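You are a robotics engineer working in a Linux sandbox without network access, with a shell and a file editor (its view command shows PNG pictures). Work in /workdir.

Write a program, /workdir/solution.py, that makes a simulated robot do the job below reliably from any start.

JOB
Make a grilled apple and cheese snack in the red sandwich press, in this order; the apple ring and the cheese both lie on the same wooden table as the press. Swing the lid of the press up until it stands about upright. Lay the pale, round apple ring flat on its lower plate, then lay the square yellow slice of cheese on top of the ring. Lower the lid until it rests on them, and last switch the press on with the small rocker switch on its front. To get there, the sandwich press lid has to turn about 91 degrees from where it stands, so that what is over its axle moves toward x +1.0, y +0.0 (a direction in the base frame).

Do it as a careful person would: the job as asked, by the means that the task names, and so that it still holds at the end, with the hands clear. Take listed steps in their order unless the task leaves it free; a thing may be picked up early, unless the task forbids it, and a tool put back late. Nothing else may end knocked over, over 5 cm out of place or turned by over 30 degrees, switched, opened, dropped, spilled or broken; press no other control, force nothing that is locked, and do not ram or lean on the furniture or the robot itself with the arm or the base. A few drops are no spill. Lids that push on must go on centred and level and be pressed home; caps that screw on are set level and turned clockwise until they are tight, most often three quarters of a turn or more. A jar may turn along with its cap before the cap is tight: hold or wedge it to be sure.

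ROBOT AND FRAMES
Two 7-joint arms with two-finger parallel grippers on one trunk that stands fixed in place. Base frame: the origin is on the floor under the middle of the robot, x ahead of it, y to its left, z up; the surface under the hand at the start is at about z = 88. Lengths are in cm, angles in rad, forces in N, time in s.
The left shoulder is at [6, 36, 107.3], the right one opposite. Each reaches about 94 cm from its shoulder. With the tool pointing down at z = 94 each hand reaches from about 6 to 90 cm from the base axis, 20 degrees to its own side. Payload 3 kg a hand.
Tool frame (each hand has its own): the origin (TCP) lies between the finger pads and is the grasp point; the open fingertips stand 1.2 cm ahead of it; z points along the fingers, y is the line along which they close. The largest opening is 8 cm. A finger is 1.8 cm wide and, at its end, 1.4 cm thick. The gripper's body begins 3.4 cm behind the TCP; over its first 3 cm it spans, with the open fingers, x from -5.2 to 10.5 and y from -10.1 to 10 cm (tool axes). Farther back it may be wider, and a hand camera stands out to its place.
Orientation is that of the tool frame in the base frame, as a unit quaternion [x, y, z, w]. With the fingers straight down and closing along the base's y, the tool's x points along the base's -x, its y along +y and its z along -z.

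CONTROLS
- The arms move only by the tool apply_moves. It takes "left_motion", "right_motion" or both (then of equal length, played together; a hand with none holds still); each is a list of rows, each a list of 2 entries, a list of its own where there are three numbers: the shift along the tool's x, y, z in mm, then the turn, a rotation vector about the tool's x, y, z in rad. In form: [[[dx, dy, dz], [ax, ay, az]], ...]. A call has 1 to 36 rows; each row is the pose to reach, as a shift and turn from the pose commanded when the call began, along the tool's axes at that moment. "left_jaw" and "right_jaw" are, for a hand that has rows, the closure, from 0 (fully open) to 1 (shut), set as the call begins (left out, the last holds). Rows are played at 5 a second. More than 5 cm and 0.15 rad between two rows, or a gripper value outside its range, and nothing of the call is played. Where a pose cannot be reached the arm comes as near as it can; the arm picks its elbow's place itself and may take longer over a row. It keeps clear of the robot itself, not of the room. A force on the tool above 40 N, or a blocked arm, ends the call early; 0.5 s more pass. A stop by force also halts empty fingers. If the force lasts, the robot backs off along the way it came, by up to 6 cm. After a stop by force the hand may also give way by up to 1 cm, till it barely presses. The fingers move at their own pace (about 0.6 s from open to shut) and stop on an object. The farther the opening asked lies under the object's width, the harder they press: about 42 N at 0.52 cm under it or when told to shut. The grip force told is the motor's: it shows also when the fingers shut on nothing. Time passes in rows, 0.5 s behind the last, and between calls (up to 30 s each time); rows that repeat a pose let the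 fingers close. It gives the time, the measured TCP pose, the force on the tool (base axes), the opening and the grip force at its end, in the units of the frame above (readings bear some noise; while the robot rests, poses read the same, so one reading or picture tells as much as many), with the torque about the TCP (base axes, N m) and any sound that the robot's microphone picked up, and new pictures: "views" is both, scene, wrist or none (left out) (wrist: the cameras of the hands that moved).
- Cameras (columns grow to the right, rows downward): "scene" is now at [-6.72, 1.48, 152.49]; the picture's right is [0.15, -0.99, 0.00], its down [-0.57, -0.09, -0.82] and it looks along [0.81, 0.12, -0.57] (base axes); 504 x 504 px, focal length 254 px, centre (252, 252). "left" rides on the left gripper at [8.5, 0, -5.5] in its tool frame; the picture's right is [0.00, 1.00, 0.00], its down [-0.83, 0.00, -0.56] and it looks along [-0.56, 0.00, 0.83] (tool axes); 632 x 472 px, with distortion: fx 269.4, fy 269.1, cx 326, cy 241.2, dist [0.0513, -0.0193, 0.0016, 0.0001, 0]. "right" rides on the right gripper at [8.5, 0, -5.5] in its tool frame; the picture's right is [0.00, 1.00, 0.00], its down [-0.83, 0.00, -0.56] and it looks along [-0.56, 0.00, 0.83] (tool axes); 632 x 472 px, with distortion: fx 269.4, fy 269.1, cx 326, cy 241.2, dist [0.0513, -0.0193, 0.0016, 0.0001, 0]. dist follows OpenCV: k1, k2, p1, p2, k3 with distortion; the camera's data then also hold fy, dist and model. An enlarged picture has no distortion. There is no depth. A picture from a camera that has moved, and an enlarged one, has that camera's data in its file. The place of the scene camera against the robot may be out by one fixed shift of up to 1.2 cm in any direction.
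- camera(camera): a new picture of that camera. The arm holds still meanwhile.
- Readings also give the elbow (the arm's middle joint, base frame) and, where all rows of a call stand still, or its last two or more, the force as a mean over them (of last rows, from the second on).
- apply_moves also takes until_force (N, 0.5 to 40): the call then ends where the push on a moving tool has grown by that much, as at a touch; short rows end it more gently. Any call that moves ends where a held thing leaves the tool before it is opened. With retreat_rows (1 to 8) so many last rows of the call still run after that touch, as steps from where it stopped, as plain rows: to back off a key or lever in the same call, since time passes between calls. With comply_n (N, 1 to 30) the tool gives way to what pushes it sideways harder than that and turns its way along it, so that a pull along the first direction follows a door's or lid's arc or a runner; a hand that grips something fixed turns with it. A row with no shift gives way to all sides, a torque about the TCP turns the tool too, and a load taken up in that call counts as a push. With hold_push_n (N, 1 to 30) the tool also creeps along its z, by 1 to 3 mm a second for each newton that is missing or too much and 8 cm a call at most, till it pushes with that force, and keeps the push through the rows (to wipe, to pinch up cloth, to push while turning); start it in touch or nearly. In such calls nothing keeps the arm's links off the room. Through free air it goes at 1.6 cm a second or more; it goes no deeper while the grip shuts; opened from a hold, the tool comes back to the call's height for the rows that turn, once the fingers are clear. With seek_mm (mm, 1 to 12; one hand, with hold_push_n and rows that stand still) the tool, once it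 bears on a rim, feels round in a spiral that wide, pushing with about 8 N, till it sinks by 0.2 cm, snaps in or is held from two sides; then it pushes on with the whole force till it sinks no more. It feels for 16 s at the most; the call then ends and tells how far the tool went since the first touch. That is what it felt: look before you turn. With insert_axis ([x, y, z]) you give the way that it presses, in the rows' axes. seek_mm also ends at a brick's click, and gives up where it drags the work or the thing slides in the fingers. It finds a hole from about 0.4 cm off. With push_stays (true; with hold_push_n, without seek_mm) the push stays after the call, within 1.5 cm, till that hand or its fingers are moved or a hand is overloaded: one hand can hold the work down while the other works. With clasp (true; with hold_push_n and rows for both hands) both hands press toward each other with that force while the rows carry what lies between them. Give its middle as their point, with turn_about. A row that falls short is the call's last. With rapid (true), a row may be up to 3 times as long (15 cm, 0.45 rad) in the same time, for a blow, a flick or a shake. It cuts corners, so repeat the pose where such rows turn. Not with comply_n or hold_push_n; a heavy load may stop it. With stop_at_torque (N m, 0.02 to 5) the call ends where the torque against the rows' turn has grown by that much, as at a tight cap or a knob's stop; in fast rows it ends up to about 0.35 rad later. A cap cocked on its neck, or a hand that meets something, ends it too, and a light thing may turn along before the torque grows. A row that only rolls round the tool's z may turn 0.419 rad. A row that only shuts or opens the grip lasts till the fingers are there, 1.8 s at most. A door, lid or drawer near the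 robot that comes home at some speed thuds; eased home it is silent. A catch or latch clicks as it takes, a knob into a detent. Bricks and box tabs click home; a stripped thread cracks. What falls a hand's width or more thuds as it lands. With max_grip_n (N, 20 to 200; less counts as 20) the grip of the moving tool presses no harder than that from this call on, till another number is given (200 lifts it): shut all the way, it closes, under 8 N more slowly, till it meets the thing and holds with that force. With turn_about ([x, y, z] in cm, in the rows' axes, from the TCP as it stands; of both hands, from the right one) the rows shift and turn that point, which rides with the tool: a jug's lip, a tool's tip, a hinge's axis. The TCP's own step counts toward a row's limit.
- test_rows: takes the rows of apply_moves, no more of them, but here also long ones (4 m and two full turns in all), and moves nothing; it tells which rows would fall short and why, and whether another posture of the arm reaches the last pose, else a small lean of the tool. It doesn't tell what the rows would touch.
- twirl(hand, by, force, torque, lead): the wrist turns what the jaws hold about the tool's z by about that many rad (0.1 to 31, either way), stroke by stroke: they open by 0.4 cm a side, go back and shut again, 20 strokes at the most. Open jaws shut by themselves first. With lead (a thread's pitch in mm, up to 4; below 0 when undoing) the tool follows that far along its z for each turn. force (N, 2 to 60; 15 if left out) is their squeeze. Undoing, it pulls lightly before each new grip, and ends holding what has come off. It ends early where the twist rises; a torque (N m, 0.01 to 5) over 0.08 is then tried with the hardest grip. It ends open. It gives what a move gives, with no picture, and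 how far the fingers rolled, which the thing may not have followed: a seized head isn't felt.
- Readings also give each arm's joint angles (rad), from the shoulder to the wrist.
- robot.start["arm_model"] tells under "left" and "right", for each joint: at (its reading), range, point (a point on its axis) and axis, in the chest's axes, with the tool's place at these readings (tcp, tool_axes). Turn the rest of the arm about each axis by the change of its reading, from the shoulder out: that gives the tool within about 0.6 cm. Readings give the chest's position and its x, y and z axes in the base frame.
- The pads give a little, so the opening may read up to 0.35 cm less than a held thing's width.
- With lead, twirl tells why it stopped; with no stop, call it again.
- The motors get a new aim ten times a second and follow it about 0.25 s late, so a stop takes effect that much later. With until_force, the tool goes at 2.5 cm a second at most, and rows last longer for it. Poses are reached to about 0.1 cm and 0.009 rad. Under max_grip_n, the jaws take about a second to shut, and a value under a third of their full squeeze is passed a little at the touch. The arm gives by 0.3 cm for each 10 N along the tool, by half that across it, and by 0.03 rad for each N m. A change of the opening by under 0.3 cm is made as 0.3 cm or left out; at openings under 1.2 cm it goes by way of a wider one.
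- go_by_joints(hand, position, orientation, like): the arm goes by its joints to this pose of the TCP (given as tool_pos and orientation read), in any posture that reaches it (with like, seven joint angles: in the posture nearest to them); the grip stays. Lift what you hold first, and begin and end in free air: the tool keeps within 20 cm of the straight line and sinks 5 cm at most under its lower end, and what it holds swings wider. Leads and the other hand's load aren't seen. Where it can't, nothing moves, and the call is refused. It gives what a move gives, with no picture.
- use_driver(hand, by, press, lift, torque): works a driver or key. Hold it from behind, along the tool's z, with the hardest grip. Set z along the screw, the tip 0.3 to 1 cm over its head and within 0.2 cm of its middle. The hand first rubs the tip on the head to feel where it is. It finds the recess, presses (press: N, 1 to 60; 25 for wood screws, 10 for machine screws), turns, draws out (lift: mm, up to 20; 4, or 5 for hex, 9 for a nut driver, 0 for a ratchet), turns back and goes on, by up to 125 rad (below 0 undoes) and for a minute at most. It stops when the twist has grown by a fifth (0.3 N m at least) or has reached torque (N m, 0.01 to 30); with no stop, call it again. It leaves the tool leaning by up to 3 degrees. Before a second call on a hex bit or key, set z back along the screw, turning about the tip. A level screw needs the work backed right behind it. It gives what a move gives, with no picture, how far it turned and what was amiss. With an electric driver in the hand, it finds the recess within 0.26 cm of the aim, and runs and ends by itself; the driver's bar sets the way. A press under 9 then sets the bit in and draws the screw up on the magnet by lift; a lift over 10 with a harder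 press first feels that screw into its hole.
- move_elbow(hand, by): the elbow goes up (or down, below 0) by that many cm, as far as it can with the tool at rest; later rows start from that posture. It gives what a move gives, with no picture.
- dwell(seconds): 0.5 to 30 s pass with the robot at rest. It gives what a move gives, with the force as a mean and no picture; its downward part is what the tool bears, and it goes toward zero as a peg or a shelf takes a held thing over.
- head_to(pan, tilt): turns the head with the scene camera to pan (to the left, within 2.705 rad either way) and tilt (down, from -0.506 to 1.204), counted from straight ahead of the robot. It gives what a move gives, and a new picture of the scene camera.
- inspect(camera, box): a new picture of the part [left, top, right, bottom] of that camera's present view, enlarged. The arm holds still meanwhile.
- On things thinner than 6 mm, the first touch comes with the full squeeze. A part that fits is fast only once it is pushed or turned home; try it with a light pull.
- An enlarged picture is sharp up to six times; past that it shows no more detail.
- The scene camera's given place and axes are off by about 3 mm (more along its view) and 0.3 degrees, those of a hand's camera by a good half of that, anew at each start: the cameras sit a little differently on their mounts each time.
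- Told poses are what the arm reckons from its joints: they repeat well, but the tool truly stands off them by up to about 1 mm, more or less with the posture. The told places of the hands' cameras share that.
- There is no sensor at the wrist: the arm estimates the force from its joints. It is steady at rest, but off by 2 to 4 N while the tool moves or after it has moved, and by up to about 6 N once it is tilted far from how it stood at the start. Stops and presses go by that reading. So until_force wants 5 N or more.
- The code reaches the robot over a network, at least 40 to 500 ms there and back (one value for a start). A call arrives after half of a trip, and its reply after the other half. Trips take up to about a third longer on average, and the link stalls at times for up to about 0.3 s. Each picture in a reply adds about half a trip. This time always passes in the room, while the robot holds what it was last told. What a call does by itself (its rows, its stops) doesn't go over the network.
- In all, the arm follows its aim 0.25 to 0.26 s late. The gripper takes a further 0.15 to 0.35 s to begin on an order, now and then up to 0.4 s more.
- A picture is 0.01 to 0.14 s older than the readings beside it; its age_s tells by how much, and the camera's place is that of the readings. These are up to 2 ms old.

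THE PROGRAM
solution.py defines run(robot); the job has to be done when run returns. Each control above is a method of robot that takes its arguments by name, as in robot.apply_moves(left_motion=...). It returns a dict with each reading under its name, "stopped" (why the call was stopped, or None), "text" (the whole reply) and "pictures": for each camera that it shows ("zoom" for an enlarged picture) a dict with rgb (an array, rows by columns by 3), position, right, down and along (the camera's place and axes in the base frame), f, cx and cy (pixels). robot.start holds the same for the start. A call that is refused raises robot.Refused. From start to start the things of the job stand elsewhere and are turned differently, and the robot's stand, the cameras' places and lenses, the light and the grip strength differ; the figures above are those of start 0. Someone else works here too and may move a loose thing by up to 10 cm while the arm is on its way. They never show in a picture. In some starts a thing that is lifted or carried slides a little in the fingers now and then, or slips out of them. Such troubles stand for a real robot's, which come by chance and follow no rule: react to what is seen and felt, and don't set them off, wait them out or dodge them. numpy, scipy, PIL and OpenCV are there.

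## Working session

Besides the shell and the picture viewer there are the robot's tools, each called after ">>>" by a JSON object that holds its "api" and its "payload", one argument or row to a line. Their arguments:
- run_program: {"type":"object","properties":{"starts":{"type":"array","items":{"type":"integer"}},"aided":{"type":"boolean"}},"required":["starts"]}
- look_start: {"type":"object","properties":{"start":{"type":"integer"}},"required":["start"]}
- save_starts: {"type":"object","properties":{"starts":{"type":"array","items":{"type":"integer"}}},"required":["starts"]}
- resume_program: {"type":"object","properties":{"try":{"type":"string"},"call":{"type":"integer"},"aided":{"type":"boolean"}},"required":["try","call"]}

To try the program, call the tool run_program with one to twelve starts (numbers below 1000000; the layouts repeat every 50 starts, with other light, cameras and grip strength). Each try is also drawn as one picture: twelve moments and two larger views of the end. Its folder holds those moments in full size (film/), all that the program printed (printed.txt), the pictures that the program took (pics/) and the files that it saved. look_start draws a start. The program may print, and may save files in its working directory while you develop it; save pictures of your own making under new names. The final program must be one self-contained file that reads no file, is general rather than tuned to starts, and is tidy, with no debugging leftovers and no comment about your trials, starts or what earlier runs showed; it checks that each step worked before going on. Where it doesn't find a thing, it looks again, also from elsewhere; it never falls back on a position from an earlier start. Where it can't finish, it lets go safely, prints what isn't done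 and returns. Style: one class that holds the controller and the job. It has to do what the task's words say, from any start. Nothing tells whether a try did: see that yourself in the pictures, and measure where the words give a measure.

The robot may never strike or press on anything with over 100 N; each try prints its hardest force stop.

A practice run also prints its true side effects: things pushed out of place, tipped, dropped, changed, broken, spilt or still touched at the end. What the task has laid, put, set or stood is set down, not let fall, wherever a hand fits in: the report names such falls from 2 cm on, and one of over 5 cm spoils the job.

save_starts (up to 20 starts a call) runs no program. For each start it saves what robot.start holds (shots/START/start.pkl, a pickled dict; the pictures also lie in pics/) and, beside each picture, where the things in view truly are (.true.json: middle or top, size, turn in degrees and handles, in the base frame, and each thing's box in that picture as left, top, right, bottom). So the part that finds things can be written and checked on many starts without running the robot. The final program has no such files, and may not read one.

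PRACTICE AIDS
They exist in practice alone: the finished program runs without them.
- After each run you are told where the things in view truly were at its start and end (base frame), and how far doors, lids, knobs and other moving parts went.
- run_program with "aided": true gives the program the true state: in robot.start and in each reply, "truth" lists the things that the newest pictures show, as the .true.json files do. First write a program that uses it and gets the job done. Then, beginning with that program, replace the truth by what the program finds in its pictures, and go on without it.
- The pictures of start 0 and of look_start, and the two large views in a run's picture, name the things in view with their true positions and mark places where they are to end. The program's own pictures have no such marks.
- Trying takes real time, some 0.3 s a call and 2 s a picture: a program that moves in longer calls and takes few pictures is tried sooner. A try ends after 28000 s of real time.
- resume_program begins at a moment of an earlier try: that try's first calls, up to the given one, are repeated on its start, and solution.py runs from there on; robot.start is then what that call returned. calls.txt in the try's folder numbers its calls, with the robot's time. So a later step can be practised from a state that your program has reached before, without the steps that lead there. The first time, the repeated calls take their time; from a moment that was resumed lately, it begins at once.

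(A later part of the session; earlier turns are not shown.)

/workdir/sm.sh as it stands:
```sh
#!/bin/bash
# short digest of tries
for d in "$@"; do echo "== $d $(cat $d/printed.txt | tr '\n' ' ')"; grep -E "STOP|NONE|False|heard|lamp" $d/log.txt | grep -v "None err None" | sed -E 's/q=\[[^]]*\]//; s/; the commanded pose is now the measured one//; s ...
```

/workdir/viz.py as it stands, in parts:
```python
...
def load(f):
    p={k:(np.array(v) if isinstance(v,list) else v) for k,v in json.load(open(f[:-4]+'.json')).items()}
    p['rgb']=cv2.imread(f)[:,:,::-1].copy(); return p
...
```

>>> {"api": "run_program", "payload": {
  "starts": [65,66,67,68,69,72,73,74,75,76,77,78],
  "aided": true
}}

```text
start 65: the program ran to its end; ended at 205 s after 84 calls; force stops 0; side effects: none; picture: runs/013_start65/film.png
truly, at the start (base frame, cm): sandwich press lid middle [60.3, -5.0, 97.3], turned to -0.0 degrees (shut 0.0, open 100.0); apple ring middle [27.8, -18.2, 88.3], turned 132.0 degrees; raclette cheese middle [43.0, -5.0, 88.4], turned 153.0 degrees; sandwich press switch middle [48.9, -16.0, 90.8], turned to -7.0 degrees (shut -7.0, open 7.0)
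truly, at the end (base frame, cm): sandwich press lid middle [60.4, -5.0, 98.0], turned to 3.1 degrees (shut 0.0, open 100.0); sandwich press switch middle [48.9, -16.0, 90.7], turned to 7.0 degrees (shut -7.0, open 7.0); white egg middle [34.0, -28.0, 94.2], turned -91.0 degrees; nut mill crank middle [56.6, -47.0, 102.5], turned to 0.0 degrees (shut 0.0, open 360.0); white egg middle [27.0, -28.0, 94.2], turned -91.0 degrees; chilled dough ball middle [35.6, 36.9, 89.6], turned -91.0 degrees; chilled dough ball middle [30.1, 36.9, 89.6], turned -91.0 degrees; chilled dough ball middle [35.6, 42.7, 89.6], turned -91.0 degrees; wafer iron dial middle [49.8, 34.5, 92.2], turned to 0.0 degrees (shut 0.0, open 60.0); baking bowl middle [35.0, -47.0, 91.0], turned 144.0 degrees; chilled dough ball middle [30.1, 42.7, 89.6], turned -91.0 degrees; egg cup middle [34.0, -28.0, 90.2], turned -90.0 degrees; egg cup middle [27.0, -28.0, 90.2], turned -90.0 degrees; dough tray middle [33.0, 43.0, 89.0], turned -90.0 degrees; chilled dough ball middle [35.6, 48.5, 89.6], turned -91.0 degrees; wafer iron lid middle [62.1, 39.0, 98.5], turned to -0.0 degrees (shut 0.0, open 100.0)
truly, parts that move: sandwich press lid turns from 0 (shut) to 100 (open) degrees: -0 at the start, -0 to 100 on the way, 3.1 at the end; sandwich press switch turns from -7 (shut) to 7 (open) degrees: -7 at the start, -7 to 7 on the way, 7 at the end; wafer iron dial turns from 0 (shut) to 60 (open) degrees: 0 at the start, 0 to 0 on the way, 0 at the end; wafer iron lid turns from 0 (shut) to 100 (open) degrees: -0 at the start, -0 to -0 on the way, -0 at the end; nut mill crank turns from 0 (shut) to 360 (open) degrees: 0 at the start, 0 to 0 on the way, 0 at the end; top tin drawer slides from 0 (shut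) to 410 (open) mm: 0 at the start, 0 to 0 on the way, 0 at the end; middle tin drawer slides from 0 (shut) to 410 (open) mm: 0 at the start, 0 to 0 on the way, 0 at the end
The snack is in the press and the press is on.

start 66: the program ran to its end; ended at 230 s after 101 calls; force stops 0; side effects: none; picture: runs/013_start66/film.png
truly, at the start (base frame, cm): sandwich press lid middle [65.3, 0.0, 97.3], turned to -0.0 degrees (shut 0.0, open 100.0); apple ring middle [42.4, -8.7, 88.3], turned 72.0 degrees; raclette cheese middle [44.4, 1.8, 88.4], turned 103.0 degrees; sandwich press switch middle [53.9, -11.0, 90.8], turned to -7.0 degrees (shut -7.0, open 7.0)
truly, at the end (base frame, cm): sandwich press lid middle [65.4, 0.0, 98.0], turned to 3.0 degrees (shut 0.0, open 100.0); sandwich press switch middle [53.9, -11.0, 90.7], turned to 7.0 degrees (shut -7.0, open 7.0); white egg middle [32.0, -23.0, 94.2], turned -91.0 degrees; white egg middle [39.0, -23.0, 94.2], turned -91.0 degrees; nut mill crank middle [61.6, -42.0, 102.5], turned to 0.0 degrees (shut 0.0, open 360.0); baking bowl middle [40.0, -42.0, 91.0], turned 144.0 degrees; chilled dough ball middle [35.1, 41.9, 89.6], turned -91.0 degrees; chilled dough ball middle [40.6, 41.9, 89.6], turned -91.0 degrees; chilled dough ball middle [35.1, 47.7, 89.6], turned -91.0 degrees; chilled dough ball middle [40.6, 47.7, 89.6], turned -91.0 degrees; egg cup middle [32.0, -23.0, 90.2], turned -90.0 degrees; egg cup middle [39.0, -23.0, 90.2], turned -90.0 degrees; wafer iron dial middle [54.8, 39.5, 92.2], turned to 0.0 degrees (shut 0.0, open 60.0); dough tray middle [38.0, 48.0, 89.0], turned -90.0 degrees; chilled dough ball middle [35.1, 53.5, 89.6], turned -91.0 degrees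; chilled dough ball middle [40.6, 53.5, 89.6], turned -91.0 degrees
truly, parts that move: sandwich press lid turns from 0 (shut) to 100 (open) degrees: -0 at the start, -0 to 100 on the way, 3 at the end; sandwich press switch turns from -7 (shut) to 7 (open) degrees: -7 at the start, -7 to 7 on the way, 7 at the end; wafer iron dial turns from 0 (shut) to 60 (open) degrees: 0 at the start, 0 to 0 on the way, 0 at the end; nut mill crank turns from 0 (shut) to 360 (open) degrees: 0 at the start, 0 to 0 on the way, 0 at the end; top tin drawer slides from 0 (shut) to 410 (open) mm: 0 at the start, 0 to 0 on the way, 0 at the end; middle tin drawer slides from 0 (shut) to 410 (open) mm: 0 at the start, 0 to 0 on the way, 0 at the end
The snack is in the press and the press is on.

start 67: the program ran to its end; ended at 188 s after 84 calls; force stops 0; side effects: none; picture: runs/013_start67/film.png
truly, at the start (base frame, cm): sandwich press lid middle [65.3, 0.0, 97.3], turned to -0.0 degrees (shut 0.0, open 100.0); apple ring middle [47.3, -5.0, 88.3], turned 57.0 degrees; raclette cheese middle [32.2, -13.7, 88.4], turned 71.0 degrees; sandwich press switch middle [53.9, -11.0, 90.8], turned to -7.0 degrees (shut -7.0, open 7.0)
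truly, at the end (base frame, cm): sandwich press lid middle [65.4, 0.0, 98.0], turned to 3.0 degrees (shut 0.0, open 100.0); sandwich press switch middle [53.9, -11.0, 90.7], turned to 7.0 degrees (shut -7.0, open 7.0); white egg middle [32.0, -23.0, 94.2], turned -91.0 degrees; white egg middle [39.0, -23.0, 94.2], turned -91.0 degrees; nut mill crank middle [61.6, -42.0, 102.5], turned to 0.0 degrees (shut 0.0, open 360.0); baking bowl middle [40.0, -42.0, 91.0], turned 144.0 degrees; chilled dough ball middle [35.1, 41.9, 89.6], turned -91.0 degrees; chilled dough ball middle [40.6, 41.9, 89.6], turned -91.0 degrees; chilled dough ball middle [35.1, 47.7, 89.6], turned -91.0 degrees; chilled dough ball middle [40.6, 47.7, 89.6], turned -91.0 degrees; egg cup middle [32.0, -23.0, 90.2], turned -90.0 degrees; egg cup middle [39.0, -23.0, 90.2], turned -90.0 degrees; wafer iron dial middle [54.8, 39.5, 92.2], turned to 0.0 degrees (shut 0.0, open 60.0); dough tray middle [38.0, 48.0, 89.0], turned -90.0 degrees; chilled dough ball middle [35.1, 53.5, 89.6], turned -91.0 degrees; chilled dough ball middle [40.6, 53.5, 89.6], turned -91.0 degrees
truly, parts that move: sandwich press lid turns from 0 (shut) to 100 (open) degrees: -0 at the start, -0 to 100 on the way, 3 at the end; sandwich press switch turns from -7 (shut) to 7 (open) degrees: -7 at the start, -7 to 7 on the way, 7 at the end; wafer iron dial turns from 0 (shut) to 60 (open) degrees: 0 at the start, 0 to 0 on the way, 0 at the end; nut mill crank turns from 0 (shut) to 360 (open) degrees: 0 at the start, 0 to 0 on the way, 0 at the end; top tin drawer slides from 0 (shut) to 410 (open) mm: 0 at the start, 0 to 0 on the way, 0 at the end; middle tin drawer slides from 0 (shut) to 410 (open) mm: 0 at the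 start, 0 to 0 on the way, 0 at the end
The snack is in the press and the press is on.

start 68: the program ran to its end; ended at 201 s after 83 calls; force stops 0; side effects: none; picture: runs/013_start68/film.png
truly, at the start (base frame, cm): sandwich press lid middle [65.3, 0.0, 97.3], turned to -0.0 degrees (shut 0.0, open 100.0); apple ring middle [47.8, -22.1, 88.3], turned -13.0 degrees; raclette cheese middle [41.8, -0.1, 88.4], turned 54.0 degrees; sandwich press switch middle [53.9, -11.0, 90.8], turned to -7.0 degrees (shut -7.0, open 7.0)
truly, at the end (base frame, cm): sandwich press lid middle [65.4, 0.0, 98.1], turned to 3.1 degrees (shut 0.0, open 100.0); sandwich press switch middle [53.9, -11.0, 90.7], turned to 7.0 degrees (shut -7.0, open 7.0); white egg middle [32.0, -23.0, 94.2], turned -91.0 degrees; white egg middle [39.0, -23.0, 94.2], turned -91.0 degrees; nut mill crank middle [61.6, -42.0, 102.5], turned to 0.0 degrees (shut 0.0, open 360.0); baking bowl middle [40.0, -42.0, 91.0], turned 144.0 degrees; chilled dough ball middle [35.1, 41.9, 89.6], turned -91.0 degrees; chilled dough ball middle [40.6, 41.9, 89.6], turned -91.0 degrees; chilled dough ball middle [35.1, 47.7, 89.6], turned -91.0 degrees; chilled dough ball middle [40.6, 47.7, 89.6], turned -91.0 degrees; egg cup middle [32.0, -23.0, 90.2], turned -90.0 degrees; egg cup middle [39.0, -23.0, 90.2], turned -90.0 degrees; wafer iron dial middle [54.8, 39.5, 92.2], turned to 0.0 degrees (shut 0.0, open 60.0); dough tray middle [38.0, 48.0, 89.0], turned -90.0 degrees; chilled dough ball middle [35.1, 53.5, 89.6], turned -91.0 degrees; chilled dough ball middle [40.6, 53.5, 89.6], turned -91.0 degrees
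truly, parts that move: sandwich press lid turns from 0 (shut) to 100 (open) degrees: -0 at the start, -0 to 100 on the way, 3.1 at the end; sandwich press switch turns from -7 (shut) to 7 (open) degrees: -7 at the start, -7 to 7 on the way, 7 at the end; wafer iron dial turns from 0 (shut) to 60 (open) degrees: 0 at the start, 0 to 0 on the way, 0 at the end; nut mill crank turns from 0 (shut) to 360 (open) degrees: 0 at the start, 0 to 0 on the way, 0 at the end; top tin drawer slides from 0 (shut) to 410 (open) mm: 0 at the start, 0 to 0 on the way, 0 at the end; middle tin drawer slides from 0 (shut) to 410 (open) mm: 0 at the start, 0 to 0 on the way, 0 at the end
The snack is in the press and the press is on.

start 69: the program ran to its end; ended at 208 s after 100 calls; force stops 0; side effects: none; picture: runs/013_start69/film.png
truly, at the start (base frame, cm): sandwich press lid middle [60.3, -5.0, 97.3], turned to -0.0 degrees (shut 0.0, open 100.0); apple ring middle [43.9, -26.1, 88.3], turned 14.0 degrees; raclette cheese middle [40.6, -7.5, 88.4], turned -10.0 degrees; sandwich press switch middle [48.9, -16.0, 90.8], turned to -7.0 degrees (shut -7.0, open 7.0)
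truly, at the end (base frame, cm): sandwich press lid middle [60.4, -5.0, 98.0], turned to 3.0 degrees (shut 0.0, open 100.0); sandwich press switch middle [48.9, -16.0, 90.7], turned to 7.0 degrees (shut -7.0, open 7.0); white egg middle [34.0, -28.0, 94.2], turned -91.0 degrees; nut mill crank middle [56.6, -47.0, 102.5], turned to 0.0 degrees (shut 0.0, open 360.0); white egg middle [27.0, -28.0, 94.2], turned -91.0 degrees; chilled dough ball middle [35.6, 36.9, 89.6], turned -91.0 degrees; chilled dough ball middle [30.1, 36.9, 89.6], turned -91.0 degrees; chilled dough ball middle [35.6, 42.7, 89.6], turned -91.0 degrees; wafer iron dial middle [49.8, 34.5, 92.2], turned to 0.0 degrees (shut 0.0, open 60.0); baking bowl middle [35.0, -47.0, 91.0], turned 144.0 degrees; chilled dough ball middle [30.1, 42.7, 89.6], turned -91.0 degrees; egg cup middle [34.0, -28.0, 90.2], turned -90.0 degrees; egg cup middle [27.0, -28.0, 90.2], turned -90.0 degrees; dough tray middle [33.0, 43.0, 89.0], turned -90.0 degrees; wafer iron lid middle [62.1, 39.0, 98.5], turned to -0.0 degrees (shut 0.0, open 100.0); chilled dough ball middle [35.6, 48.5, 89.6], turned -91.0 degrees
truly, parts that move: sandwich press lid turns from 0 (shut) to 100 (open) degrees: -0 at the start, -0 to 100 on the way, 3 at the end; sandwich press switch turns from -7 (shut) to 7 (open) degrees: -7 at the start, -7 to 7 on the way, 7 at the end; wafer iron dial turns from 0 (shut) to 60 (open) degrees: 0 at the start, 0 to 0 on the way, 0 at the end; wafer iron lid turns from 0 (shut) to 100 (open) degrees: -0 at the start, -0 to -0 on the way, -0 at the end; nut mill crank turns from 0 (shut) to 360 (open) degrees: 0 at the start, 0 to 0 on the way, 0 at the end; top tin drawer slides from 0 (shut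) to 410 (open) mm: 0 at the start, 0 to 0 on the way, 0 at the end; middle tin drawer slides from 0 (shut) to 410 (open) mm: 0 at the start, 0 to 0 on the way, 0 at the end
The snack is in the press and the press is on.

start 72: the program ran to its end; ended at 174 s after 82 calls; force stops 0; side effects: none; picture: runs/013_start72/film.png
truly, at the start (base frame, cm): sandwich press lid middle [70.3, 5.0, 97.3], turned to -0.0 degrees (shut 0.0, open 100.0); apple ring middle [53.1, -15.9, 88.3], turned -42.0 degrees; raclette cheese middle [52.6, -1.0, 88.4], turned 85.0 degrees; sandwich press switch middle [58.9, -6.0, 90.8], turned to -7.0 degrees (shut -7.0, open 7.0)
truly, at the end (base frame, cm): sandwich press lid middle [70.4, 5.0, 98.0], turned to 3.0 degrees (shut 0.0, open 100.0); sandwich press switch middle [58.9, -6.0, 90.7], turned to 7.0 degrees (shut -7.0, open 7.0); white egg middle [37.0, -18.0, 94.2], turned -91.0 degrees; baking bowl middle [45.0, -37.0, 91.0], turned 144.0 degrees; white egg middle [44.0, -18.0, 94.2], turned -91.0 degrees; chilled dough ball middle [40.1, 46.9, 89.6], turned -91.0 degrees; nut mill crank middle [66.6, -37.0, 102.5], turned to 0.0 degrees (shut 0.0, open 360.0); chilled dough ball middle [45.6, 46.9, 89.6], turned -91.0 degrees; wafer plate middle [42.0, 23.0, 89.2], turned -90.0 degrees; chilled dough ball middle [40.1, 52.7, 89.6], turned -91.0 degrees; egg cup middle [37.0, -18.0, 90.2], turned -90.0 degrees
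truly, parts that move: sandwich press lid turns from 0 (shut) to 100 (open) degrees: -0 at the start, -0 to 100 on the way, 3 at the end; sandwich press switch turns from -7 (shut) to 7 (open) degrees: -7 at the start, -7 to 7 on the way, 7 at the end; nut mill crank turns from 0 (shut) to 360 (open) degrees: 0 at the start, 0 to 0 on the way, 0 at the end; wafer iron dial turns from 0 (shut) to 60 (open) degrees: 0 at the start, 0 to 0 on the way, 0 at the end; top tin drawer slides from 0 (shut) to 410 (open) mm: 0 at the start, 0 to 0 on the way, 0 at the end; wafer iron lid turns from 0 (shut) to 100 (open) degrees: -0 at the start, -0 to -0 on the way, -0 at the end; middle tin drawer slides from 0 (shut) to 410 (open) mm: 0 at the start, 0 to 0 on the way, 0 at the end
The snack is in the press and the press is on.

start 73: the program ran to its end; ended at 226 s after 94 calls; force stops 0; side effects: none; picture: runs/013_start73/film.png
truly, at the start (base frame, cm): sandwich press lid middle [65.3, -5.0, 97.3], turned to -0.0 degrees (shut 0.0, open 100.0); apple ring middle [32.2, -8.6, 88.3], turned -139.0 degrees; raclette cheese middle [47.9, -1.4, 88.4], turned 14.0 degrees; sandwich press switch middle [53.9, -16.0, 90.8], turned to -7.0 degrees (shut -7.0, open 7.0)
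truly, at the end (base frame, cm): sandwich press lid middle [65.4, -5.0, 98.0], turned to 2.9 degrees (shut 0.0, open 100.0); sandwich press switch middle [53.9, -16.0, 90.8], turned to -7.0 degrees (shut -7.0, open 7.0); white egg middle [32.0, -28.0, 94.2], turned -91.0 degrees; white egg middle [39.0, -28.0, 94.2], turned -91.0 degrees; chilled dough ball middle [35.1, 36.9, 89.6], turned -91.0 degrees; nut mill crank middle [61.6, -47.0, 102.5], turned to 0.0 degrees (shut 0.0, open 360.0); chilled dough ball middle [35.1, 42.7, 89.6], turned -91.0 degrees; chilled dough ball middle [40.6, 36.9, 89.6], turned -91.0 degrees; egg cup middle [32.0, -28.0, 90.2], turned -90.0 degrees; egg cup middle [39.0, -28.0, 90.2], turned -90.0 degrees; chilled dough ball middle [40.6, 42.7, 89.6], turned -91.0 degrees; baking bowl middle [40.0, -47.0, 91.0], turned 144.0 degrees; chilled dough ball middle [35.1, 48.5, 89.6], turned -91.0 degrees; dough tray middle [38.0, 43.0, 89.0], turned -90.0 degrees; chilled dough ball middle [40.6, 48.5, 89.6], turned -91.0 degrees; wafer iron dial middle [54.8, 34.5, 92.2], turned to 0.0 degrees (shut 0.0, open 60.0)
truly, parts that move: sandwich press lid turns from 0 (shut) to 100 (open) degrees: -0 at the start, -0 to 100 on the way, 2.9 at the end; sandwich press switch turns from -7 (shut) to 7 (open) degrees: -7 at the start, -7 to -7 on the way, -7 at the end; wafer iron dial turns from 0 (shut) to 60 (open) degrees: 0 at the start, 0 to 0 on the way, 0 at the end; nut mill crank turns from 0 (shut) to 360 (open) degrees: 0 at the start, 0 to 0 on the way, 0 at the end; top tin drawer slides from 0 (shut) to 410 (open) mm: 0 at the start, 0 to 0 on the way, 0 at the end
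Trouble: the left hand did not get through (out of reach).
Trouble: the left hand did not get through (out of reach).
Could not draw back: the left hand did not get through (out of reach).
Trouble: the left hand did not get through (out of reach).
Not done: switch the press on.

start 74: the program ran to its end; ended at 192 s after 90 calls; force stops 0; side effects: none; picture: runs/013_start74/film.png
truly, at the start (base frame, cm): sandwich press lid middle [65.3, -5.0, 97.3], turned to -0.0 degrees (shut 0.0, open 100.0); apple ring middle [29.9, -13.0, 88.3], turned 109.0 degrees; raclette cheese middle [31.8, -3.5, 88.4], turned -105.0 degrees; sandwich press switch middle [53.9, -16.0, 90.8], turned to -7.0 degrees (shut -7.0, open 7.0)
truly, at the end (base frame, cm): sandwich press lid middle [65.4, -5.0, 98.0], turned to 3.0 degrees (shut 0.0, open 100.0); sandwich press switch middle [53.9, -16.0, 90.7], turned to 7.0 degrees (shut -7.0, open 7.0); white egg middle [32.0, -28.0, 94.2], turned -91.0 degrees; white egg middle [39.0, -28.0, 94.2], turned -91.0 degrees; chilled dough ball middle [35.1, 36.9, 89.6], turned -91.0 degrees; nut mill crank middle [61.6, -47.0, 102.5], turned to 0.0 degrees (shut 0.0, open 360.0); chilled dough ball middle [35.1, 42.7, 89.6], turned -91.0 degrees; chilled dough ball middle [40.6, 36.9, 89.6], turned -91.0 degrees; egg cup middle [32.0, -28.0, 90.2], turned -90.0 degrees; chilled dough ball middle [40.6, 42.7, 89.6], turned -91.0 degrees; baking bowl middle [40.0, -47.0, 91.0], turned 144.0 degrees; egg cup middle [39.0, -28.0, 90.2], turned -90.0 degrees; chilled dough ball middle [35.1, 48.5, 89.6], turned -91.0 degrees; dough tray middle [38.0, 43.0, 89.0], turned -90.0 degrees; chilled dough ball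 middle [40.6, 48.5, 89.6], turned -91.0 degrees; wafer iron dial middle [54.8, 34.5, 92.2], turned to 0.0 degrees (shut 0.0, open 60.0)
truly, parts that move: sandwich press lid turns from 0 (shut) to 100 (open) degrees: -0 at the start, -0 to 100 on the way, 3 at the end; sandwich press switch turns from -7 (shut) to 7 (open) degrees: -7 at the start, -7 to 7 on the way, 7 at the end; wafer iron dial turns from 0 (shut) to 60 (open) degrees: 0 at the start, 0 to 0 on the way, 0 at the end; nut mill crank turns from 0 (shut) to 360 (open) degrees: 0 at the start, 0 to 0 on the way, 0 at the end; top tin drawer slides from 0 (shut) to 410 (open) mm: 0 at the start, 0 to 0 on the way, 0 at the end; middle tin drawer slides from 0 (shut) to 410 (open) mm: 0 at the start, 0 to 0 on the way, 0 at the end
The snack is in the press and the press is on.

start 75: the program ran to its end; ended at 186 s after 81 calls; force stops 0; side effects: none; picture: runs/013_start75/film.png
truly, at the start (base frame, cm): sandwich press lid middle [60.3, 0.0, 97.3], turned to -0.0 degrees (shut 0.0, open 100.0); apple ring middle [36.7, -11.0, 88.3], turned -6.0 degrees; raclette cheese middle [39.3, 3.3, 88.4], turned 155.0 degrees; sandwich press switch middle [48.9, -11.0, 90.8], turned to -7.0 degrees (shut -7.0, open 7.0)
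truly, at the end (base frame, cm): sandwich press lid middle [60.4, 0.0, 98.1], turned to 3.2 degrees (shut 0.0, open 100.0); sandwich press switch middle [48.9, -11.0, 90.7], turned to 7.0 degrees (shut -7.0, open 7.0); nut mill crank middle [56.6, -42.0, 102.5], turned to 0.0 degrees (shut 0.0, open 360.0); white egg middle [34.0, -23.0, 94.2], turned -91.0 degrees; white egg middle [27.0, -23.0, 94.2], turned -91.0 degrees; baking bowl middle [35.0, -42.0, 91.0], turned 144.0 degrees; chilled dough ball middle [35.6, 41.9, 89.6], turned -91.0 degrees; chilled dough ball middle [30.1, 41.9, 89.6], turned -91.0 degrees; wafer iron dial middle [49.8, 39.5, 92.2], turned to 0.0 degrees (shut 0.0, open 60.0); chilled dough ball middle [35.6, 47.7, 89.6], turned -91.0 degrees; egg cup middle [34.0, -23.0, 90.2], turned -90.0 degrees; chilled dough ball middle [30.1, 47.7, 89.6], turned -91.0 degrees; egg cup middle [27.0, -23.0, 90.2], turned -90.0 degrees; wafer iron lid middle [62.1, 44.0, 98.5], turned to -0.0 degrees (shut 0.0, open 100.0); dough tray middle [33.0, 48.0, 89.0], turned -90.0 degrees; chilled dough ball middle [35.6, 53.5, 89.6], turned -91.0 degrees
truly, parts that move: sandwich press lid turns from 0 (shut) to 100 (open) degrees: -0 at the start, -0 to 100 on the way, 3.2 at the end; sandwich press switch turns from -7 (shut) to 7 (open) degrees: -7 at the start, -7 to 7 on the way, 7 at the end; wafer iron dial turns from 0 (shut) to 60 (open) degrees: 0 at the start, 0 to 0 on the way, 0 at the end; wafer iron lid turns from 0 (shut) to 100 (open) degrees: -0 at the start, -0 to -0 on the way, -0 at the end; nut mill crank turns from 0 (shut) to 360 (open) degrees: 0 at the start, 0 to 0 on the way, 0 at the end; top tin drawer slides from 0 (shut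) to 410 (open) mm: 0 at the start, 0 to 0 on the way, 0 at the end; middle tin drawer slides from 0 (shut) to 410 (open) mm: 0 at the start, 0 to 0 on the way, 0 at the end
The snack is in the press and the press is on.

start 76: the program ran to its end; ended at 192 s after 81 calls; force stops 0; side effects: none; picture: runs/013_start76/film.png
truly, at the start (base frame, cm): sandwich press lid middle [65.3, 0.0, 97.3], turned to -0.0 degrees (shut 0.0, open 100.0); apple ring middle [51.3, -21.1, 88.3], turned 53.0 degrees; raclette cheese middle [30.1, -11.7, 88.4], turned -77.0 degrees; sandwich press switch middle [53.9, -11.0, 90.8], turned to -7.0 degrees (shut -7.0, open 7.0)
truly, at the end (base frame, cm): sandwich press lid middle [65.4, 0.0, 98.1], turned to 3.1 degrees (shut 0.0, open 100.0); sandwich press switch middle [53.9, -11.0, 90.7], turned to 7.0 degrees (shut -7.0, open 7.0); white egg middle [32.0, -23.0, 94.2], turned -91.0 degrees; white egg middle [39.0, -23.0, 94.2], turned -91.0 degrees; nut mill crank middle [61.6, -42.0, 102.5], turned to 0.0 degrees (shut 0.0, open 360.0); baking bowl middle [40.0, -42.0, 91.0], turned 144.0 degrees; chilled dough ball middle [35.1, 41.9, 89.6], turned -91.0 degrees; chilled dough ball middle [40.6, 41.9, 89.6], turned -91.0 degrees; chilled dough ball middle [35.1, 47.7, 89.6], turned -91.0 degrees; chilled dough ball middle [40.6, 47.7, 89.6], turned -91.0 degrees; egg cup middle [32.0, -23.0, 90.2], turned -90.0 degrees; egg cup middle [39.0, -23.0, 90.2], turned -90.0 degrees; wafer iron dial middle [54.8, 39.5, 92.2], turned to 0.0 degrees (shut 0.0, open 60.0); dough tray middle [38.0, 48.0, 89.0], turned -90.0 degrees; chilled dough ball middle [35.1, 53.5, 89.6], turned -91.0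 degrees; chilled dough ball middle [40.6, 53.5, 89.6], turned -91.0 degrees
truly, parts that move: sandwich press lid turns from 0 (shut) to 100 (open) degrees: -0 at the start, -0 to 100 on the way, 3.1 at the end; sandwich press switch turns from -7 (shut) to 7 (open) degrees: -7 at the start, -7 to 7 on the way, 7 at the end; wafer iron dial turns from 0 (shut) to 60 (open) degrees: 0 at the start, 0 to 0 on the way, 0 at the end; nut mill crank turns from 0 (shut) to 360 (open) degrees: 0 at the start, 0 to 0 on the way, 0 at the end; top tin drawer slides from 0 (shut) to 410 (open) mm: 0 at the start, 0 to 0 on the way, 0 at the end; middle tin drawer slides from 0 (shut) to 410 (open) mm: 0 at the start, 0 to 0 on the way, 0 at the end
The snack is in the press and the press is on.

start 77: the program ran to its end; ended at 186 s after 84 calls; force stops 0; side effects: none; picture: runs/013_start77/film.png
truly, at the start (base frame, cm): sandwich press lid middle [65.3, 5.0, 97.3], turned to -0.0 degrees (shut 0.0, open 100.0); apple ring middle [48.8, -3.9, 88.3], turned 74.0 degrees; raclette cheese middle [39.9, 7.4, 88.4], turned -122.0 degrees; sandwich press switch middle [53.9, -6.0, 90.8], turned to -7.0 degrees (shut -7.0, open 7.0)
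truly, at the end (base frame, cm): sandwich press lid middle [65.5, 5.0, 98.1], turned to 3.1 degrees (shut 0.0, open 100.0); sandwich press switch middle [53.9, -6.0, 90.7], turned to 7.0 degrees (shut -7.0, open 7.0); nut mill crank middle [61.6, -37.0, 102.5], turned to 0.0 degrees (shut 0.0, open 360.0); baking bowl middle [40.0, -37.0, 91.0], turned 144.0 degrees; white egg middle [32.0, -18.0, 94.2], turned -91.0 degrees; white egg middle [39.0, -18.0, 94.2], turned -91.0 degrees; chilled dough ball middle [35.1, 46.9, 89.6], turned -91.0 degrees; chilled dough ball middle [40.6, 46.9, 89.6], turned -91.0 degrees; wafer plate middle [37.0, 23.0, 89.2], turned -90.0 degrees; chilled dough ball middle [35.1, 52.7, 89.6], turned -91.0 degrees; wafer iron dial middle [54.8, 44.5, 92.2], turned to 0.0 degrees (shut 0.0, open 60.0); chilled dough ball middle [40.6, 52.7, 89.6], turned -91.0 degrees; egg cup middle [32.0, -18.0, 90.2], turned -90.0 degrees; egg cup middle [39.0, -18.0, 90.2], turned -90.0 degrees
truly, parts that move: sandwich press lid turns from 0 (shut) to 100 (open) degrees: -0 at the start, -0 to 100 on the way, 3.1 at the end; sandwich press switch turns from -7 (shut) to 7 (open) degrees: -7 at the start, -7 to 7 on the way, 7 at the end; wafer iron dial turns from 0 (shut) to 60 (open) degrees: 0 at the start, 0 to 0 on the way, 0 at the end; nut mill crank turns from 0 (shut) to 360 (open) degrees: 0 at the start, 0 to 0 on the way, 0 at the end; top tin drawer slides from 0 (shut) to 410 (open) mm: 0 at the start, 0 to 0 on the way, 0 at the end; middle tin drawer slides from 0 (shut) to 410 (open) mm: 0 at the start, 0 to 0 on the way, 0 at the end
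The snack is in the press and the press is on.

start 78: the program ran to its end; ended at 180 s after 81 calls; force stops 0; side effects: none; picture: runs/013_start78/film.png
truly, at the start (base frame, cm): sandwich press lid middle [65.3, -5.0, 97.3], turned to -0.0 degrees (shut 0.0, open 100.0); apple ring middle [45.9, -14.5, 88.3], turned 176.0 degrees; raclette cheese middle [36.2, -8.7, 88.4], turned -21.0 degrees; sandwich press switch middle [53.9, -16.0, 90.8], turned to -7.0 degrees (shut -7.0, open 7.0)
truly, at the end (base frame, cm): sandwich press lid middle [65.4, -5.0, 98.0], turned to 3.0 degrees (shut 0.0, open 100.0); sandwich press switch middle [53.9, -16.0, 90.7], turned to 7.0 degrees (shut -7.0, open 7.0); white egg middle [32.0, -28.0, 94.2], turned -91.0 degrees; white egg middle [39.0, -28.0, 94.2], turned -91.0 degrees; chilled dough ball middle [35.1, 36.9, 89.6], turned -91.0 degrees; nut mill crank middle [61.6, -47.0, 102.5], turned to 0.0 degrees (shut 0.0, open 360.0); chilled dough ball middle [40.6, 36.9, 89.6], turned -91.0 degrees; chilled dough ball middle [35.1, 42.7, 89.6], turned -91.0 degrees; egg cup middle [32.0, -28.0, 90.2], turned -90.0 degrees; chilled dough ball middle [40.6, 42.7, 89.6], turned -91.0 degrees; baking bowl middle [40.0, -47.0, 91.0], turned 144.0 degrees; egg cup middle [39.0, -28.0, 90.2], turned -90.0 degrees; chilled dough ball middle [35.1, 48.5, 89.6], turned -91.0 degrees; dough tray middle [38.0, 43.0, 89.0], turned -90.0 degrees; chilled dough ball middle [40.6, 48.5, 89.6], turned -91.0 degrees; wafer iron dial middle [54.8, 34.5, 92.2], turned to 0.0 degrees (shut 0.0, open 60.0)
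truly, parts that move: sandwich press lid turns from 0 (shut) to 100 (open) degrees: -0 at the start, -0 to 100 on the way, 3 at the end; sandwich press switch turns from -7 (shut) to 7 (open) degrees: -7 at the start, -7 to 7 on the way, 7 at the end; wafer iron dial turns from 0 (shut) to 60 (open) degrees: 0 at the start, 0 to 0 on the way, 0 at the end; nut mill crank turns from 0 (shut) to 360 (open) degrees: 0 at the start, 0 to 0 on the way, 0 at the end; top tin drawer slides from 0 (shut) to 410 (open) mm: 0 at the start, 0 to 0 on the way, 0 at the end; middle tin drawer slides from 0 (shut) to 410 (open) mm: 0 at the start, 0 to 0 on the way, 0 at the end
The snack is in the press and the press is on.
```

```bash
cd /workdir && tail -n 17 runs/013_start73/log.txt | cut -c1-260; echo; grep -E " l n=" runs/013_start73/log.txt | head -3| cut -c1-150; echo; for s in 74 78 65; do grep -E " l n=" runs/013_start$s/log.txt | tail -n 13 | grep -E "n=[0-9][0-9]" | cut -c1-150; echo; done; ./sm.sh runs/013_* | grep -v lamp | cut -c1-150; python -c "
import pickle;o=pickle.load(open('shots/0/start.pkl','rb'));print([j['range'] for j in o['arm_model']['left']['joints']] if 'joints' in o['arm_model']['left'] else o['arm_model']['left'])"
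```

```text
   > fit_press True ['r'] [79.31, -5.03, -0.07, 100.54] err [0.01, -0.03, -0.07, 0.54] q [0.32, 0.29, 675.0] (0.2s)
#77 t=167 r n=2 [82.62, -10.43, 126.35] F[-0.8, -1.2, 0.0] w=4.14 g=0.1 q=[-0.1, 0.5, 0.6, 1.4, -1.1, 0.5, -0.5]  
#78 t=170 r n=9 [86.13, -10.6, 124.41] F[-0.2, -1.3, 2.0] w=4.14 g=0.1 q=[-0.1, 0.6, 0.6, 1.2, -1.2, 0.6, -0.6]  
#79 t=173 r n=7 [86.15, -10.63, 124.37] F[-0.4, -1.1, 1.9] w=2.2 g=16.3 q=[-0.1, 0.6, 0.6, 1.2, -1.2, 0.6, -0.6]  
#80 t=176 r n=7 [86.15, -10.63, 124.37] F[-0.4, -1.4, 1.7] w=2.7 g=0.1 q=[-0.1, 0.6, 0.6, 1.2, -1.2, 0.6, -0.6]  
#81 t=184 r n=36 [49.95, -10.52, 101.06] F[-1.1, -0.2, -2.6] w=2.74 g=1.7 q=[-0.4, -0.3, 1.0, 2.6, -0.4, 0.2, -0.6]  
#82 t=188 r n=18 [49.41, -10.57, 96.87] F[0.5, -0.9, 2.7] w=3.65 g=0.8 q=[-0.8, -0.3, 1.3, 2.7, -0.5, 0.1, -0.4]  
#83 t=190 r n=7 [49.42, -10.56, 96.86] F[0.2, -0.8, 2.8] w=4.45 g=0.1 q=[-0.8, -0.3, 1.3, 2.7, -0.5, 0.1, -0.4]  
#84 t=192 r n=6 [43.15, -10.6, 105.79] F[0.2, -1.2, 0.7] w=4.45 g=0.1 q=[0.1, -0.6, 0.6, 2.8, -0.2, 0.4, -0.7]  
#85 t=197 r n=17 [33.9, -35.82, 130.07] F[-0.3, -1.2, 0.1] w=8.02 g=0.1 q=[0.1, -0.9, -0.2, 2.3, 0.1, 1.6, -1.1]  
   > fit_press True ['l', 'r'] [79.19, -4.98, 0.28, 3.03] err [-0.11, 0.02, 0.28, 0.13] q [0.26, 0.14, 1821.0] (0.9s)
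#89 t=204 l n=33 [42.91, -19.28, 119.78] F[0.9, 0.4, 0.5] w=8.02 g=0.1 q=[0.9, 0.4, 0.3, 1.3, -0.9, 1.6, -0.3]  left hand out of reach, approached as far as the arm can: row 18 (row 18: the arm would meet the other arm; short by 0.8 cm and 0.105 rad)
#90 t=212 l n=23 [34.18, 36.1, 129.86] F[1.0, -0.8, -1.9] w=8.02 g=0.1 q=[-1.8, 1.5, 2.6, 2.3, -0.5, 1.8, -0.4]  
#91 t=217 l n=33 [43.15, -19.21, 119.58] F[0.2, 1.4, -1.1] w=8.02 g=0.0 q=[-1.4, -0.5, 2.4, 1.4, -0.4, 1.4, -0.5]  left hand out of reach, approached as far as the arm can: row 18 (row 18: the arm would meet the other arm; short by 0.8 cm and 0.105 rad)
#92 t=218 l n=23 [43.14, -19.35, 120.28] F[1.9, 0.4, -1.4] w=8.02 g=0.1 q=[-1.4, -0.6, 2.3, 1.2, -0.3, 1.6, -0.4]  left hand out of reach, approached as far as the arm can: row 4 (row 4: the arm would meet the other arm; short by 0.3 cm and 0.105 rad)
#93 t=220 l n=19 [42.86, -19.29, 119.87] F[2.3, 1.5, 1.0] w=8.02 g=0.0 q=[-1.4, -0.5, 2.4, 1.4, -0.5, 1.4, -0.5]  left hand out of reach, approached as far as the arm can: row 4 (row 4: the arm would meet the other arm; short by 0.7 cm and 0.087 rad)
#94 t=226 l n=23 [34.02, 36.05, 129.89] F[1.7, -0.2, -1.0] w=8.02 g=0.1 q=[-1.8, 1.5, 2.6, 2.3, -0.5, 1.7, -0.4]  

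#4 t=6 l n=13 [33.93, 35.97, 129.97] F[0.0, 0.3, -1.2] w=8.02 g=0.0 q=[0.7, -1.1, -0.5, 2.3, -0.1, 1.6, -0.9]  
#89 t=204 l n=33 [42.91, -19.28, 119.78] F[0.9, 0.4, 0.5] w=8.02 g=0.1 q=[0.9, 0.4, 0.3, 1.3, -0.9, 1.6, -0.3]  left hand out of reach, approached as 
#90 t=212 l n=23 [34.18, 36.1, 129.86] F[1.0, -0.8, -1.9] w=8.02 g=0.1 q=[-1.8, 1.5, 2.6, 2.3, -0.5, 1.8, -0.4]  

#4 t=5 l n=13 [33.99, 35.98, 129.99] F[-0.5, 0.5, -0.1] w=8.0 g=0.1 q=[0.7, -1.1, -0.5, 2.3, -0.1, 1.6, -0.9]  
#82 t=171 l n=33 [43.1, -18.86, 96.72] F[1.0, -0.2, -2.4] w=8.0 g=0.2 q=[0.8, 0.4, 0.3, 2.0, -1.6, 0.8, -0.6]  
#84 t=176 l n=12 [51.58, -19.98, 91.61] F[0.4, -0.6, -0.9] w=8.0 g=0.1 q=[0.8, 0.6, 0.2, 1.8, -1.8, 0.7, -0.6]  
#88 t=188 l n=30 [39.79, -12.71, 101.95] F[0.1, 0.2, -0.8] w=8.0 g=0.0 q=[0.7, 0.2, 0.3, 2.0, -0.1, 1.0, 1.0]  
#90 t=192 l n=19 [33.93, 36.05, 129.93] F[-0.1, -0.1, 1.9] w=8.0 g=0.0 q=[0.8, -1.2, -0.5, 2.3, -0.1, 1.6, -0.9]  

#4 t=5 l n=13 [34.05, 35.95, 129.93] F[-0.8, 0.3, 2.2] w=7.99 g=0.1 q=[0.6, -1.1, -0.5, 2.3, 0.0, 1.6, -1.0]  
#73 t=158 l n=33 [43.23, -18.8, 96.77] F[0.7, 1.1, 1.9] w=7.99 g=0.1 q=[0.7, 0.4, 0.5, 2.0, -1.7, 0.9, -0.6]  
#75 t=164 l n=12 [51.63, -20.31, 91.57] F[0.1, 0.7, 0.5] w=7.99 g=0.0 q=[0.7, 0.6, 0.4, 1.8, -1.8, 0.8, -0.6]  
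#79 t=176 l n=30 [39.66, -13.28, 101.93] F[-2.1, -0.2, 1.0] w=7.99 g=0.0 q=[0.6, 0.2, 0.4, 2.0, -0.1, 1.0, 1.0]  
#81 t=180 l n=19 [34.05, 36.09, 129.83] F[-0.2, 0.2, -0.3] w=7.99 g=0.0 q=[0.6, -1.1, -0.5, 2.3, -0.0, 1.6, -1.0]  

#4 t=6 l n=14 [34.07, 36.02, 129.93] F[-0.7, -0.2, 1.2] w=8.0 g=0.0 q=[0.9, -1.2, -0.6, 2.3, -0.1, 1.6, -0.9]  
#73 t=176 l n=32 [38.14, -18.79, 96.7] F[0.3, 1.7, 2.4] w=8.0 g=0.1 q=[1.0, 0.3, 0.2, 2.1, -1.5, 0.9, -0.6]  
#75 t=182 l n=12 [46.32, -20.25, 91.59] F[-0.9, 2.1, 1.7] w=8.0 g=0.1 q=[0.9, 0.5, 0.2, 1.9, -1.7, 0.8, -0.5]  
#82 t=198 l n=31 [34.25, -13.35, 102.07] F[0.4, 0.0, 2.5] w=8.0 g=0.0 q=[0.8, 0.1, 0.2, 2.1, -0.0, 1.0, 1.1]  
#84 t=204 l n=18 [33.96, 36.03, 129.87] F[0.1, 0.6, 1.2] w=8.0 g=0.1 q=[1.0, -1.2, -0.6, 2.3, -0.2, 1.6, -0.8]  

== runs/013_start65 The snack is in the press and the press is on. 
#80 t=189 l n=2 [47.52, -20.3, 91.2] F[-9.2, 2.5, -0.1] w=8.0 g=0.1   heard: click
== runs/013_start66 The snack is in the press and the press is on. 
#32 t=65 r n=19 [47.56, -6.87, 97.24] F[-0.1, 1.1, -0.4] w=3.74 g=0.1  STOP stopped in row 7 (right hand): the held thing left the tool 
   > trace apple ring right share 0.25 NONE at [66.08, -0.15, 93.8] err [21.18, 7.75, 5.8] tyaw 80.0 
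#97 t=216 l n=2 [52.56, -15.57, 91.15] F[-11.2, 3.2, -2.4] w=8.0 g=0.1   heard: click
== runs/013_start67 The snack is in the press and the press is on. 
#80 t=173 l n=2 [52.44, -15.43, 91.41] F[-7.1, -1.0, -1.6] w=7.98 g=0.1   heard: click
== runs/013_start68 The snack is in the press and the press is on. 
#79 t=186 l n=2 [52.47, -15.56, 91.21] F[-11.4, 3.3, 3.5] w=7.99 g=0.1   heard: click
== runs/013_start69 The snack is in the press and the press is on. 
#49 t=96 r n=18 [60.61, -4.86, 97.83] F[-3.4, -0.7, 0.8] w=5.87 g=0.2  STOP stopped in row 17 (right hand): the held thing left the tool 
   > spot apple ring left r42 NONE true [60.7, -5.0, 94.1] 
   > spot apple ring right r42 NONE true [60.7, -5.0, 94.1] 
   > spot apple ring scene r42 NONE true [60.7, -5.0, 94.1] 
   > spot apple ring left r42 NONE true [60.7, -5.0, 94.1] 
   > spot apple ring right r42 NONE true [60.7, -5.0, 94.1] 
   > spot apple ring scene r42 NONE true [60.7, -5.0, 94.1] 
#96 t=194 l n=2 [47.59, -20.57, 91.22] F[-9.0, 1.0, -1.9] w=8.01 g=0.0   heard: click
== runs/013_start72 The snack is in the press and the press is on. 
#78 t=161 l n=2 [57.42, -10.16, 91.41] F[-4.5, 0.2, 1.4] w=7.97 g=0.1   heard: click
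== runs/013_start73 Trouble: the left hand did not get through (out of reach). Trouble: the left hand did not get through (out of reach). Could not dr
#32 t=70 r n=23 [37.55, -7.97, 97.23] F[-1.1, -0.3, 0.3] w=4.33 g=0.0  STOP stopped in row 7 (right hand): the held thing left the tool 
   > trace apple ring right share 0.22 NONE at [65.3, -5.2, 93.8] err [29.9, 3.1, 5.8] tyaw -139.0 
== runs/013_start74 The snack is in the press and the press is on. 
   > trace cheese right share 0.62 NONE at [31.77, -3.4, 88.0] err [-6.93, -2.0, 0.05] tyaw -105.0 
   > spot cheese left r42 NONE true [38.7, -1.4, 88.4] 
#86 t=179 l n=2 [52.34, -20.24, 91.28] F[-8.0, 0.2, -2.0] w=8.0 g=0.1   heard: click
== runs/013_start75 The snack is in the press and the press is on. 
   > spot apple ring left r42 NONE true [36.7, -11.0, 88.3] 
   > spot cheese left r42 NONE true [39.3, 3.3, 88.4] 
   > spot cheese left r42 NONE true [39.3, 3.3, 88.4] 
#77 t=172 l n=2 [47.56, -15.5, 91.32] F[-6.7, 1.0, 3.8] w=8.0 g=0.1   heard: click
== runs/013_start76 The snack is in the press and the press is on. 
#77 t=178 l n=2 [52.47, -15.39, 91.39] F[-3.2, 0.2, -0.1] w=7.99 g=0.0   heard: click
== runs/013_start77 The snack is in the press and the press is on. 
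   > spot cheese left r42 NONE true [39.9, 7.4, 88.4] 
   > spot cheese left r42 NONE true [39.9, 7.4, 88.4] 
   > spot cheese right r42 NONE true [39.9, 7.4, 88.4] 
#80 t=172 l n=2 [52.53, -10.68, 91.25] F[-8.0, -1.3, -1.0] w=8.0 g=0.1   heard: click
== runs/013_start78 The snack is in the press and the press is on. 
#77 t=167 l n=2 [52.48, -20.45, 91.32] F[-7.8, -0.2, 1.1] w=7.99 g=0.1   heard: click
{'at': [0.24941, -0.22235, 0.15656, 1.46485, 0.03752, 1.89717, 0.41521], 'range': [[-2.86234, 2.86234], [-1.72788, 1.72788], [-2.86234, 2.86234], [0.10472, 3.03687], [-2.86234, 2.86234], [-0.57596, 3.12414], [-3.64774, 2.07694]], 'point': [[6.0, 36.0, 0.0], [6.0, 36.0, 0.0], [-0.75, 37.72, 30.82], [6.63, 34.51, 32.62], [37.41, 20.67, 52.71], [37.41, 20.67, 52.71], [45.45, 17.12, 42.0]], 'axis': [[0.0, 0.0, -1.0], [0.2468, 0.9691, 0.0], [0.2137, -0.0544, -0.9754], [0.3912, 0.9197, 0.0344], [-0.8675, 0.381, -0.3197], [0.4024, 0.9154, -0.0012], [0.0013, 0.0007, 1.0]], 'slides': [False, False, False, False, False, False, False], 'tcp': [45.44, 17.11, 32.0], 'tool_axes': [[-1.0, -0.0011, 0.0013], [-0.0011, 1.0, -0.0007], [-0.0013, -0.0007, -1.0]]}
```

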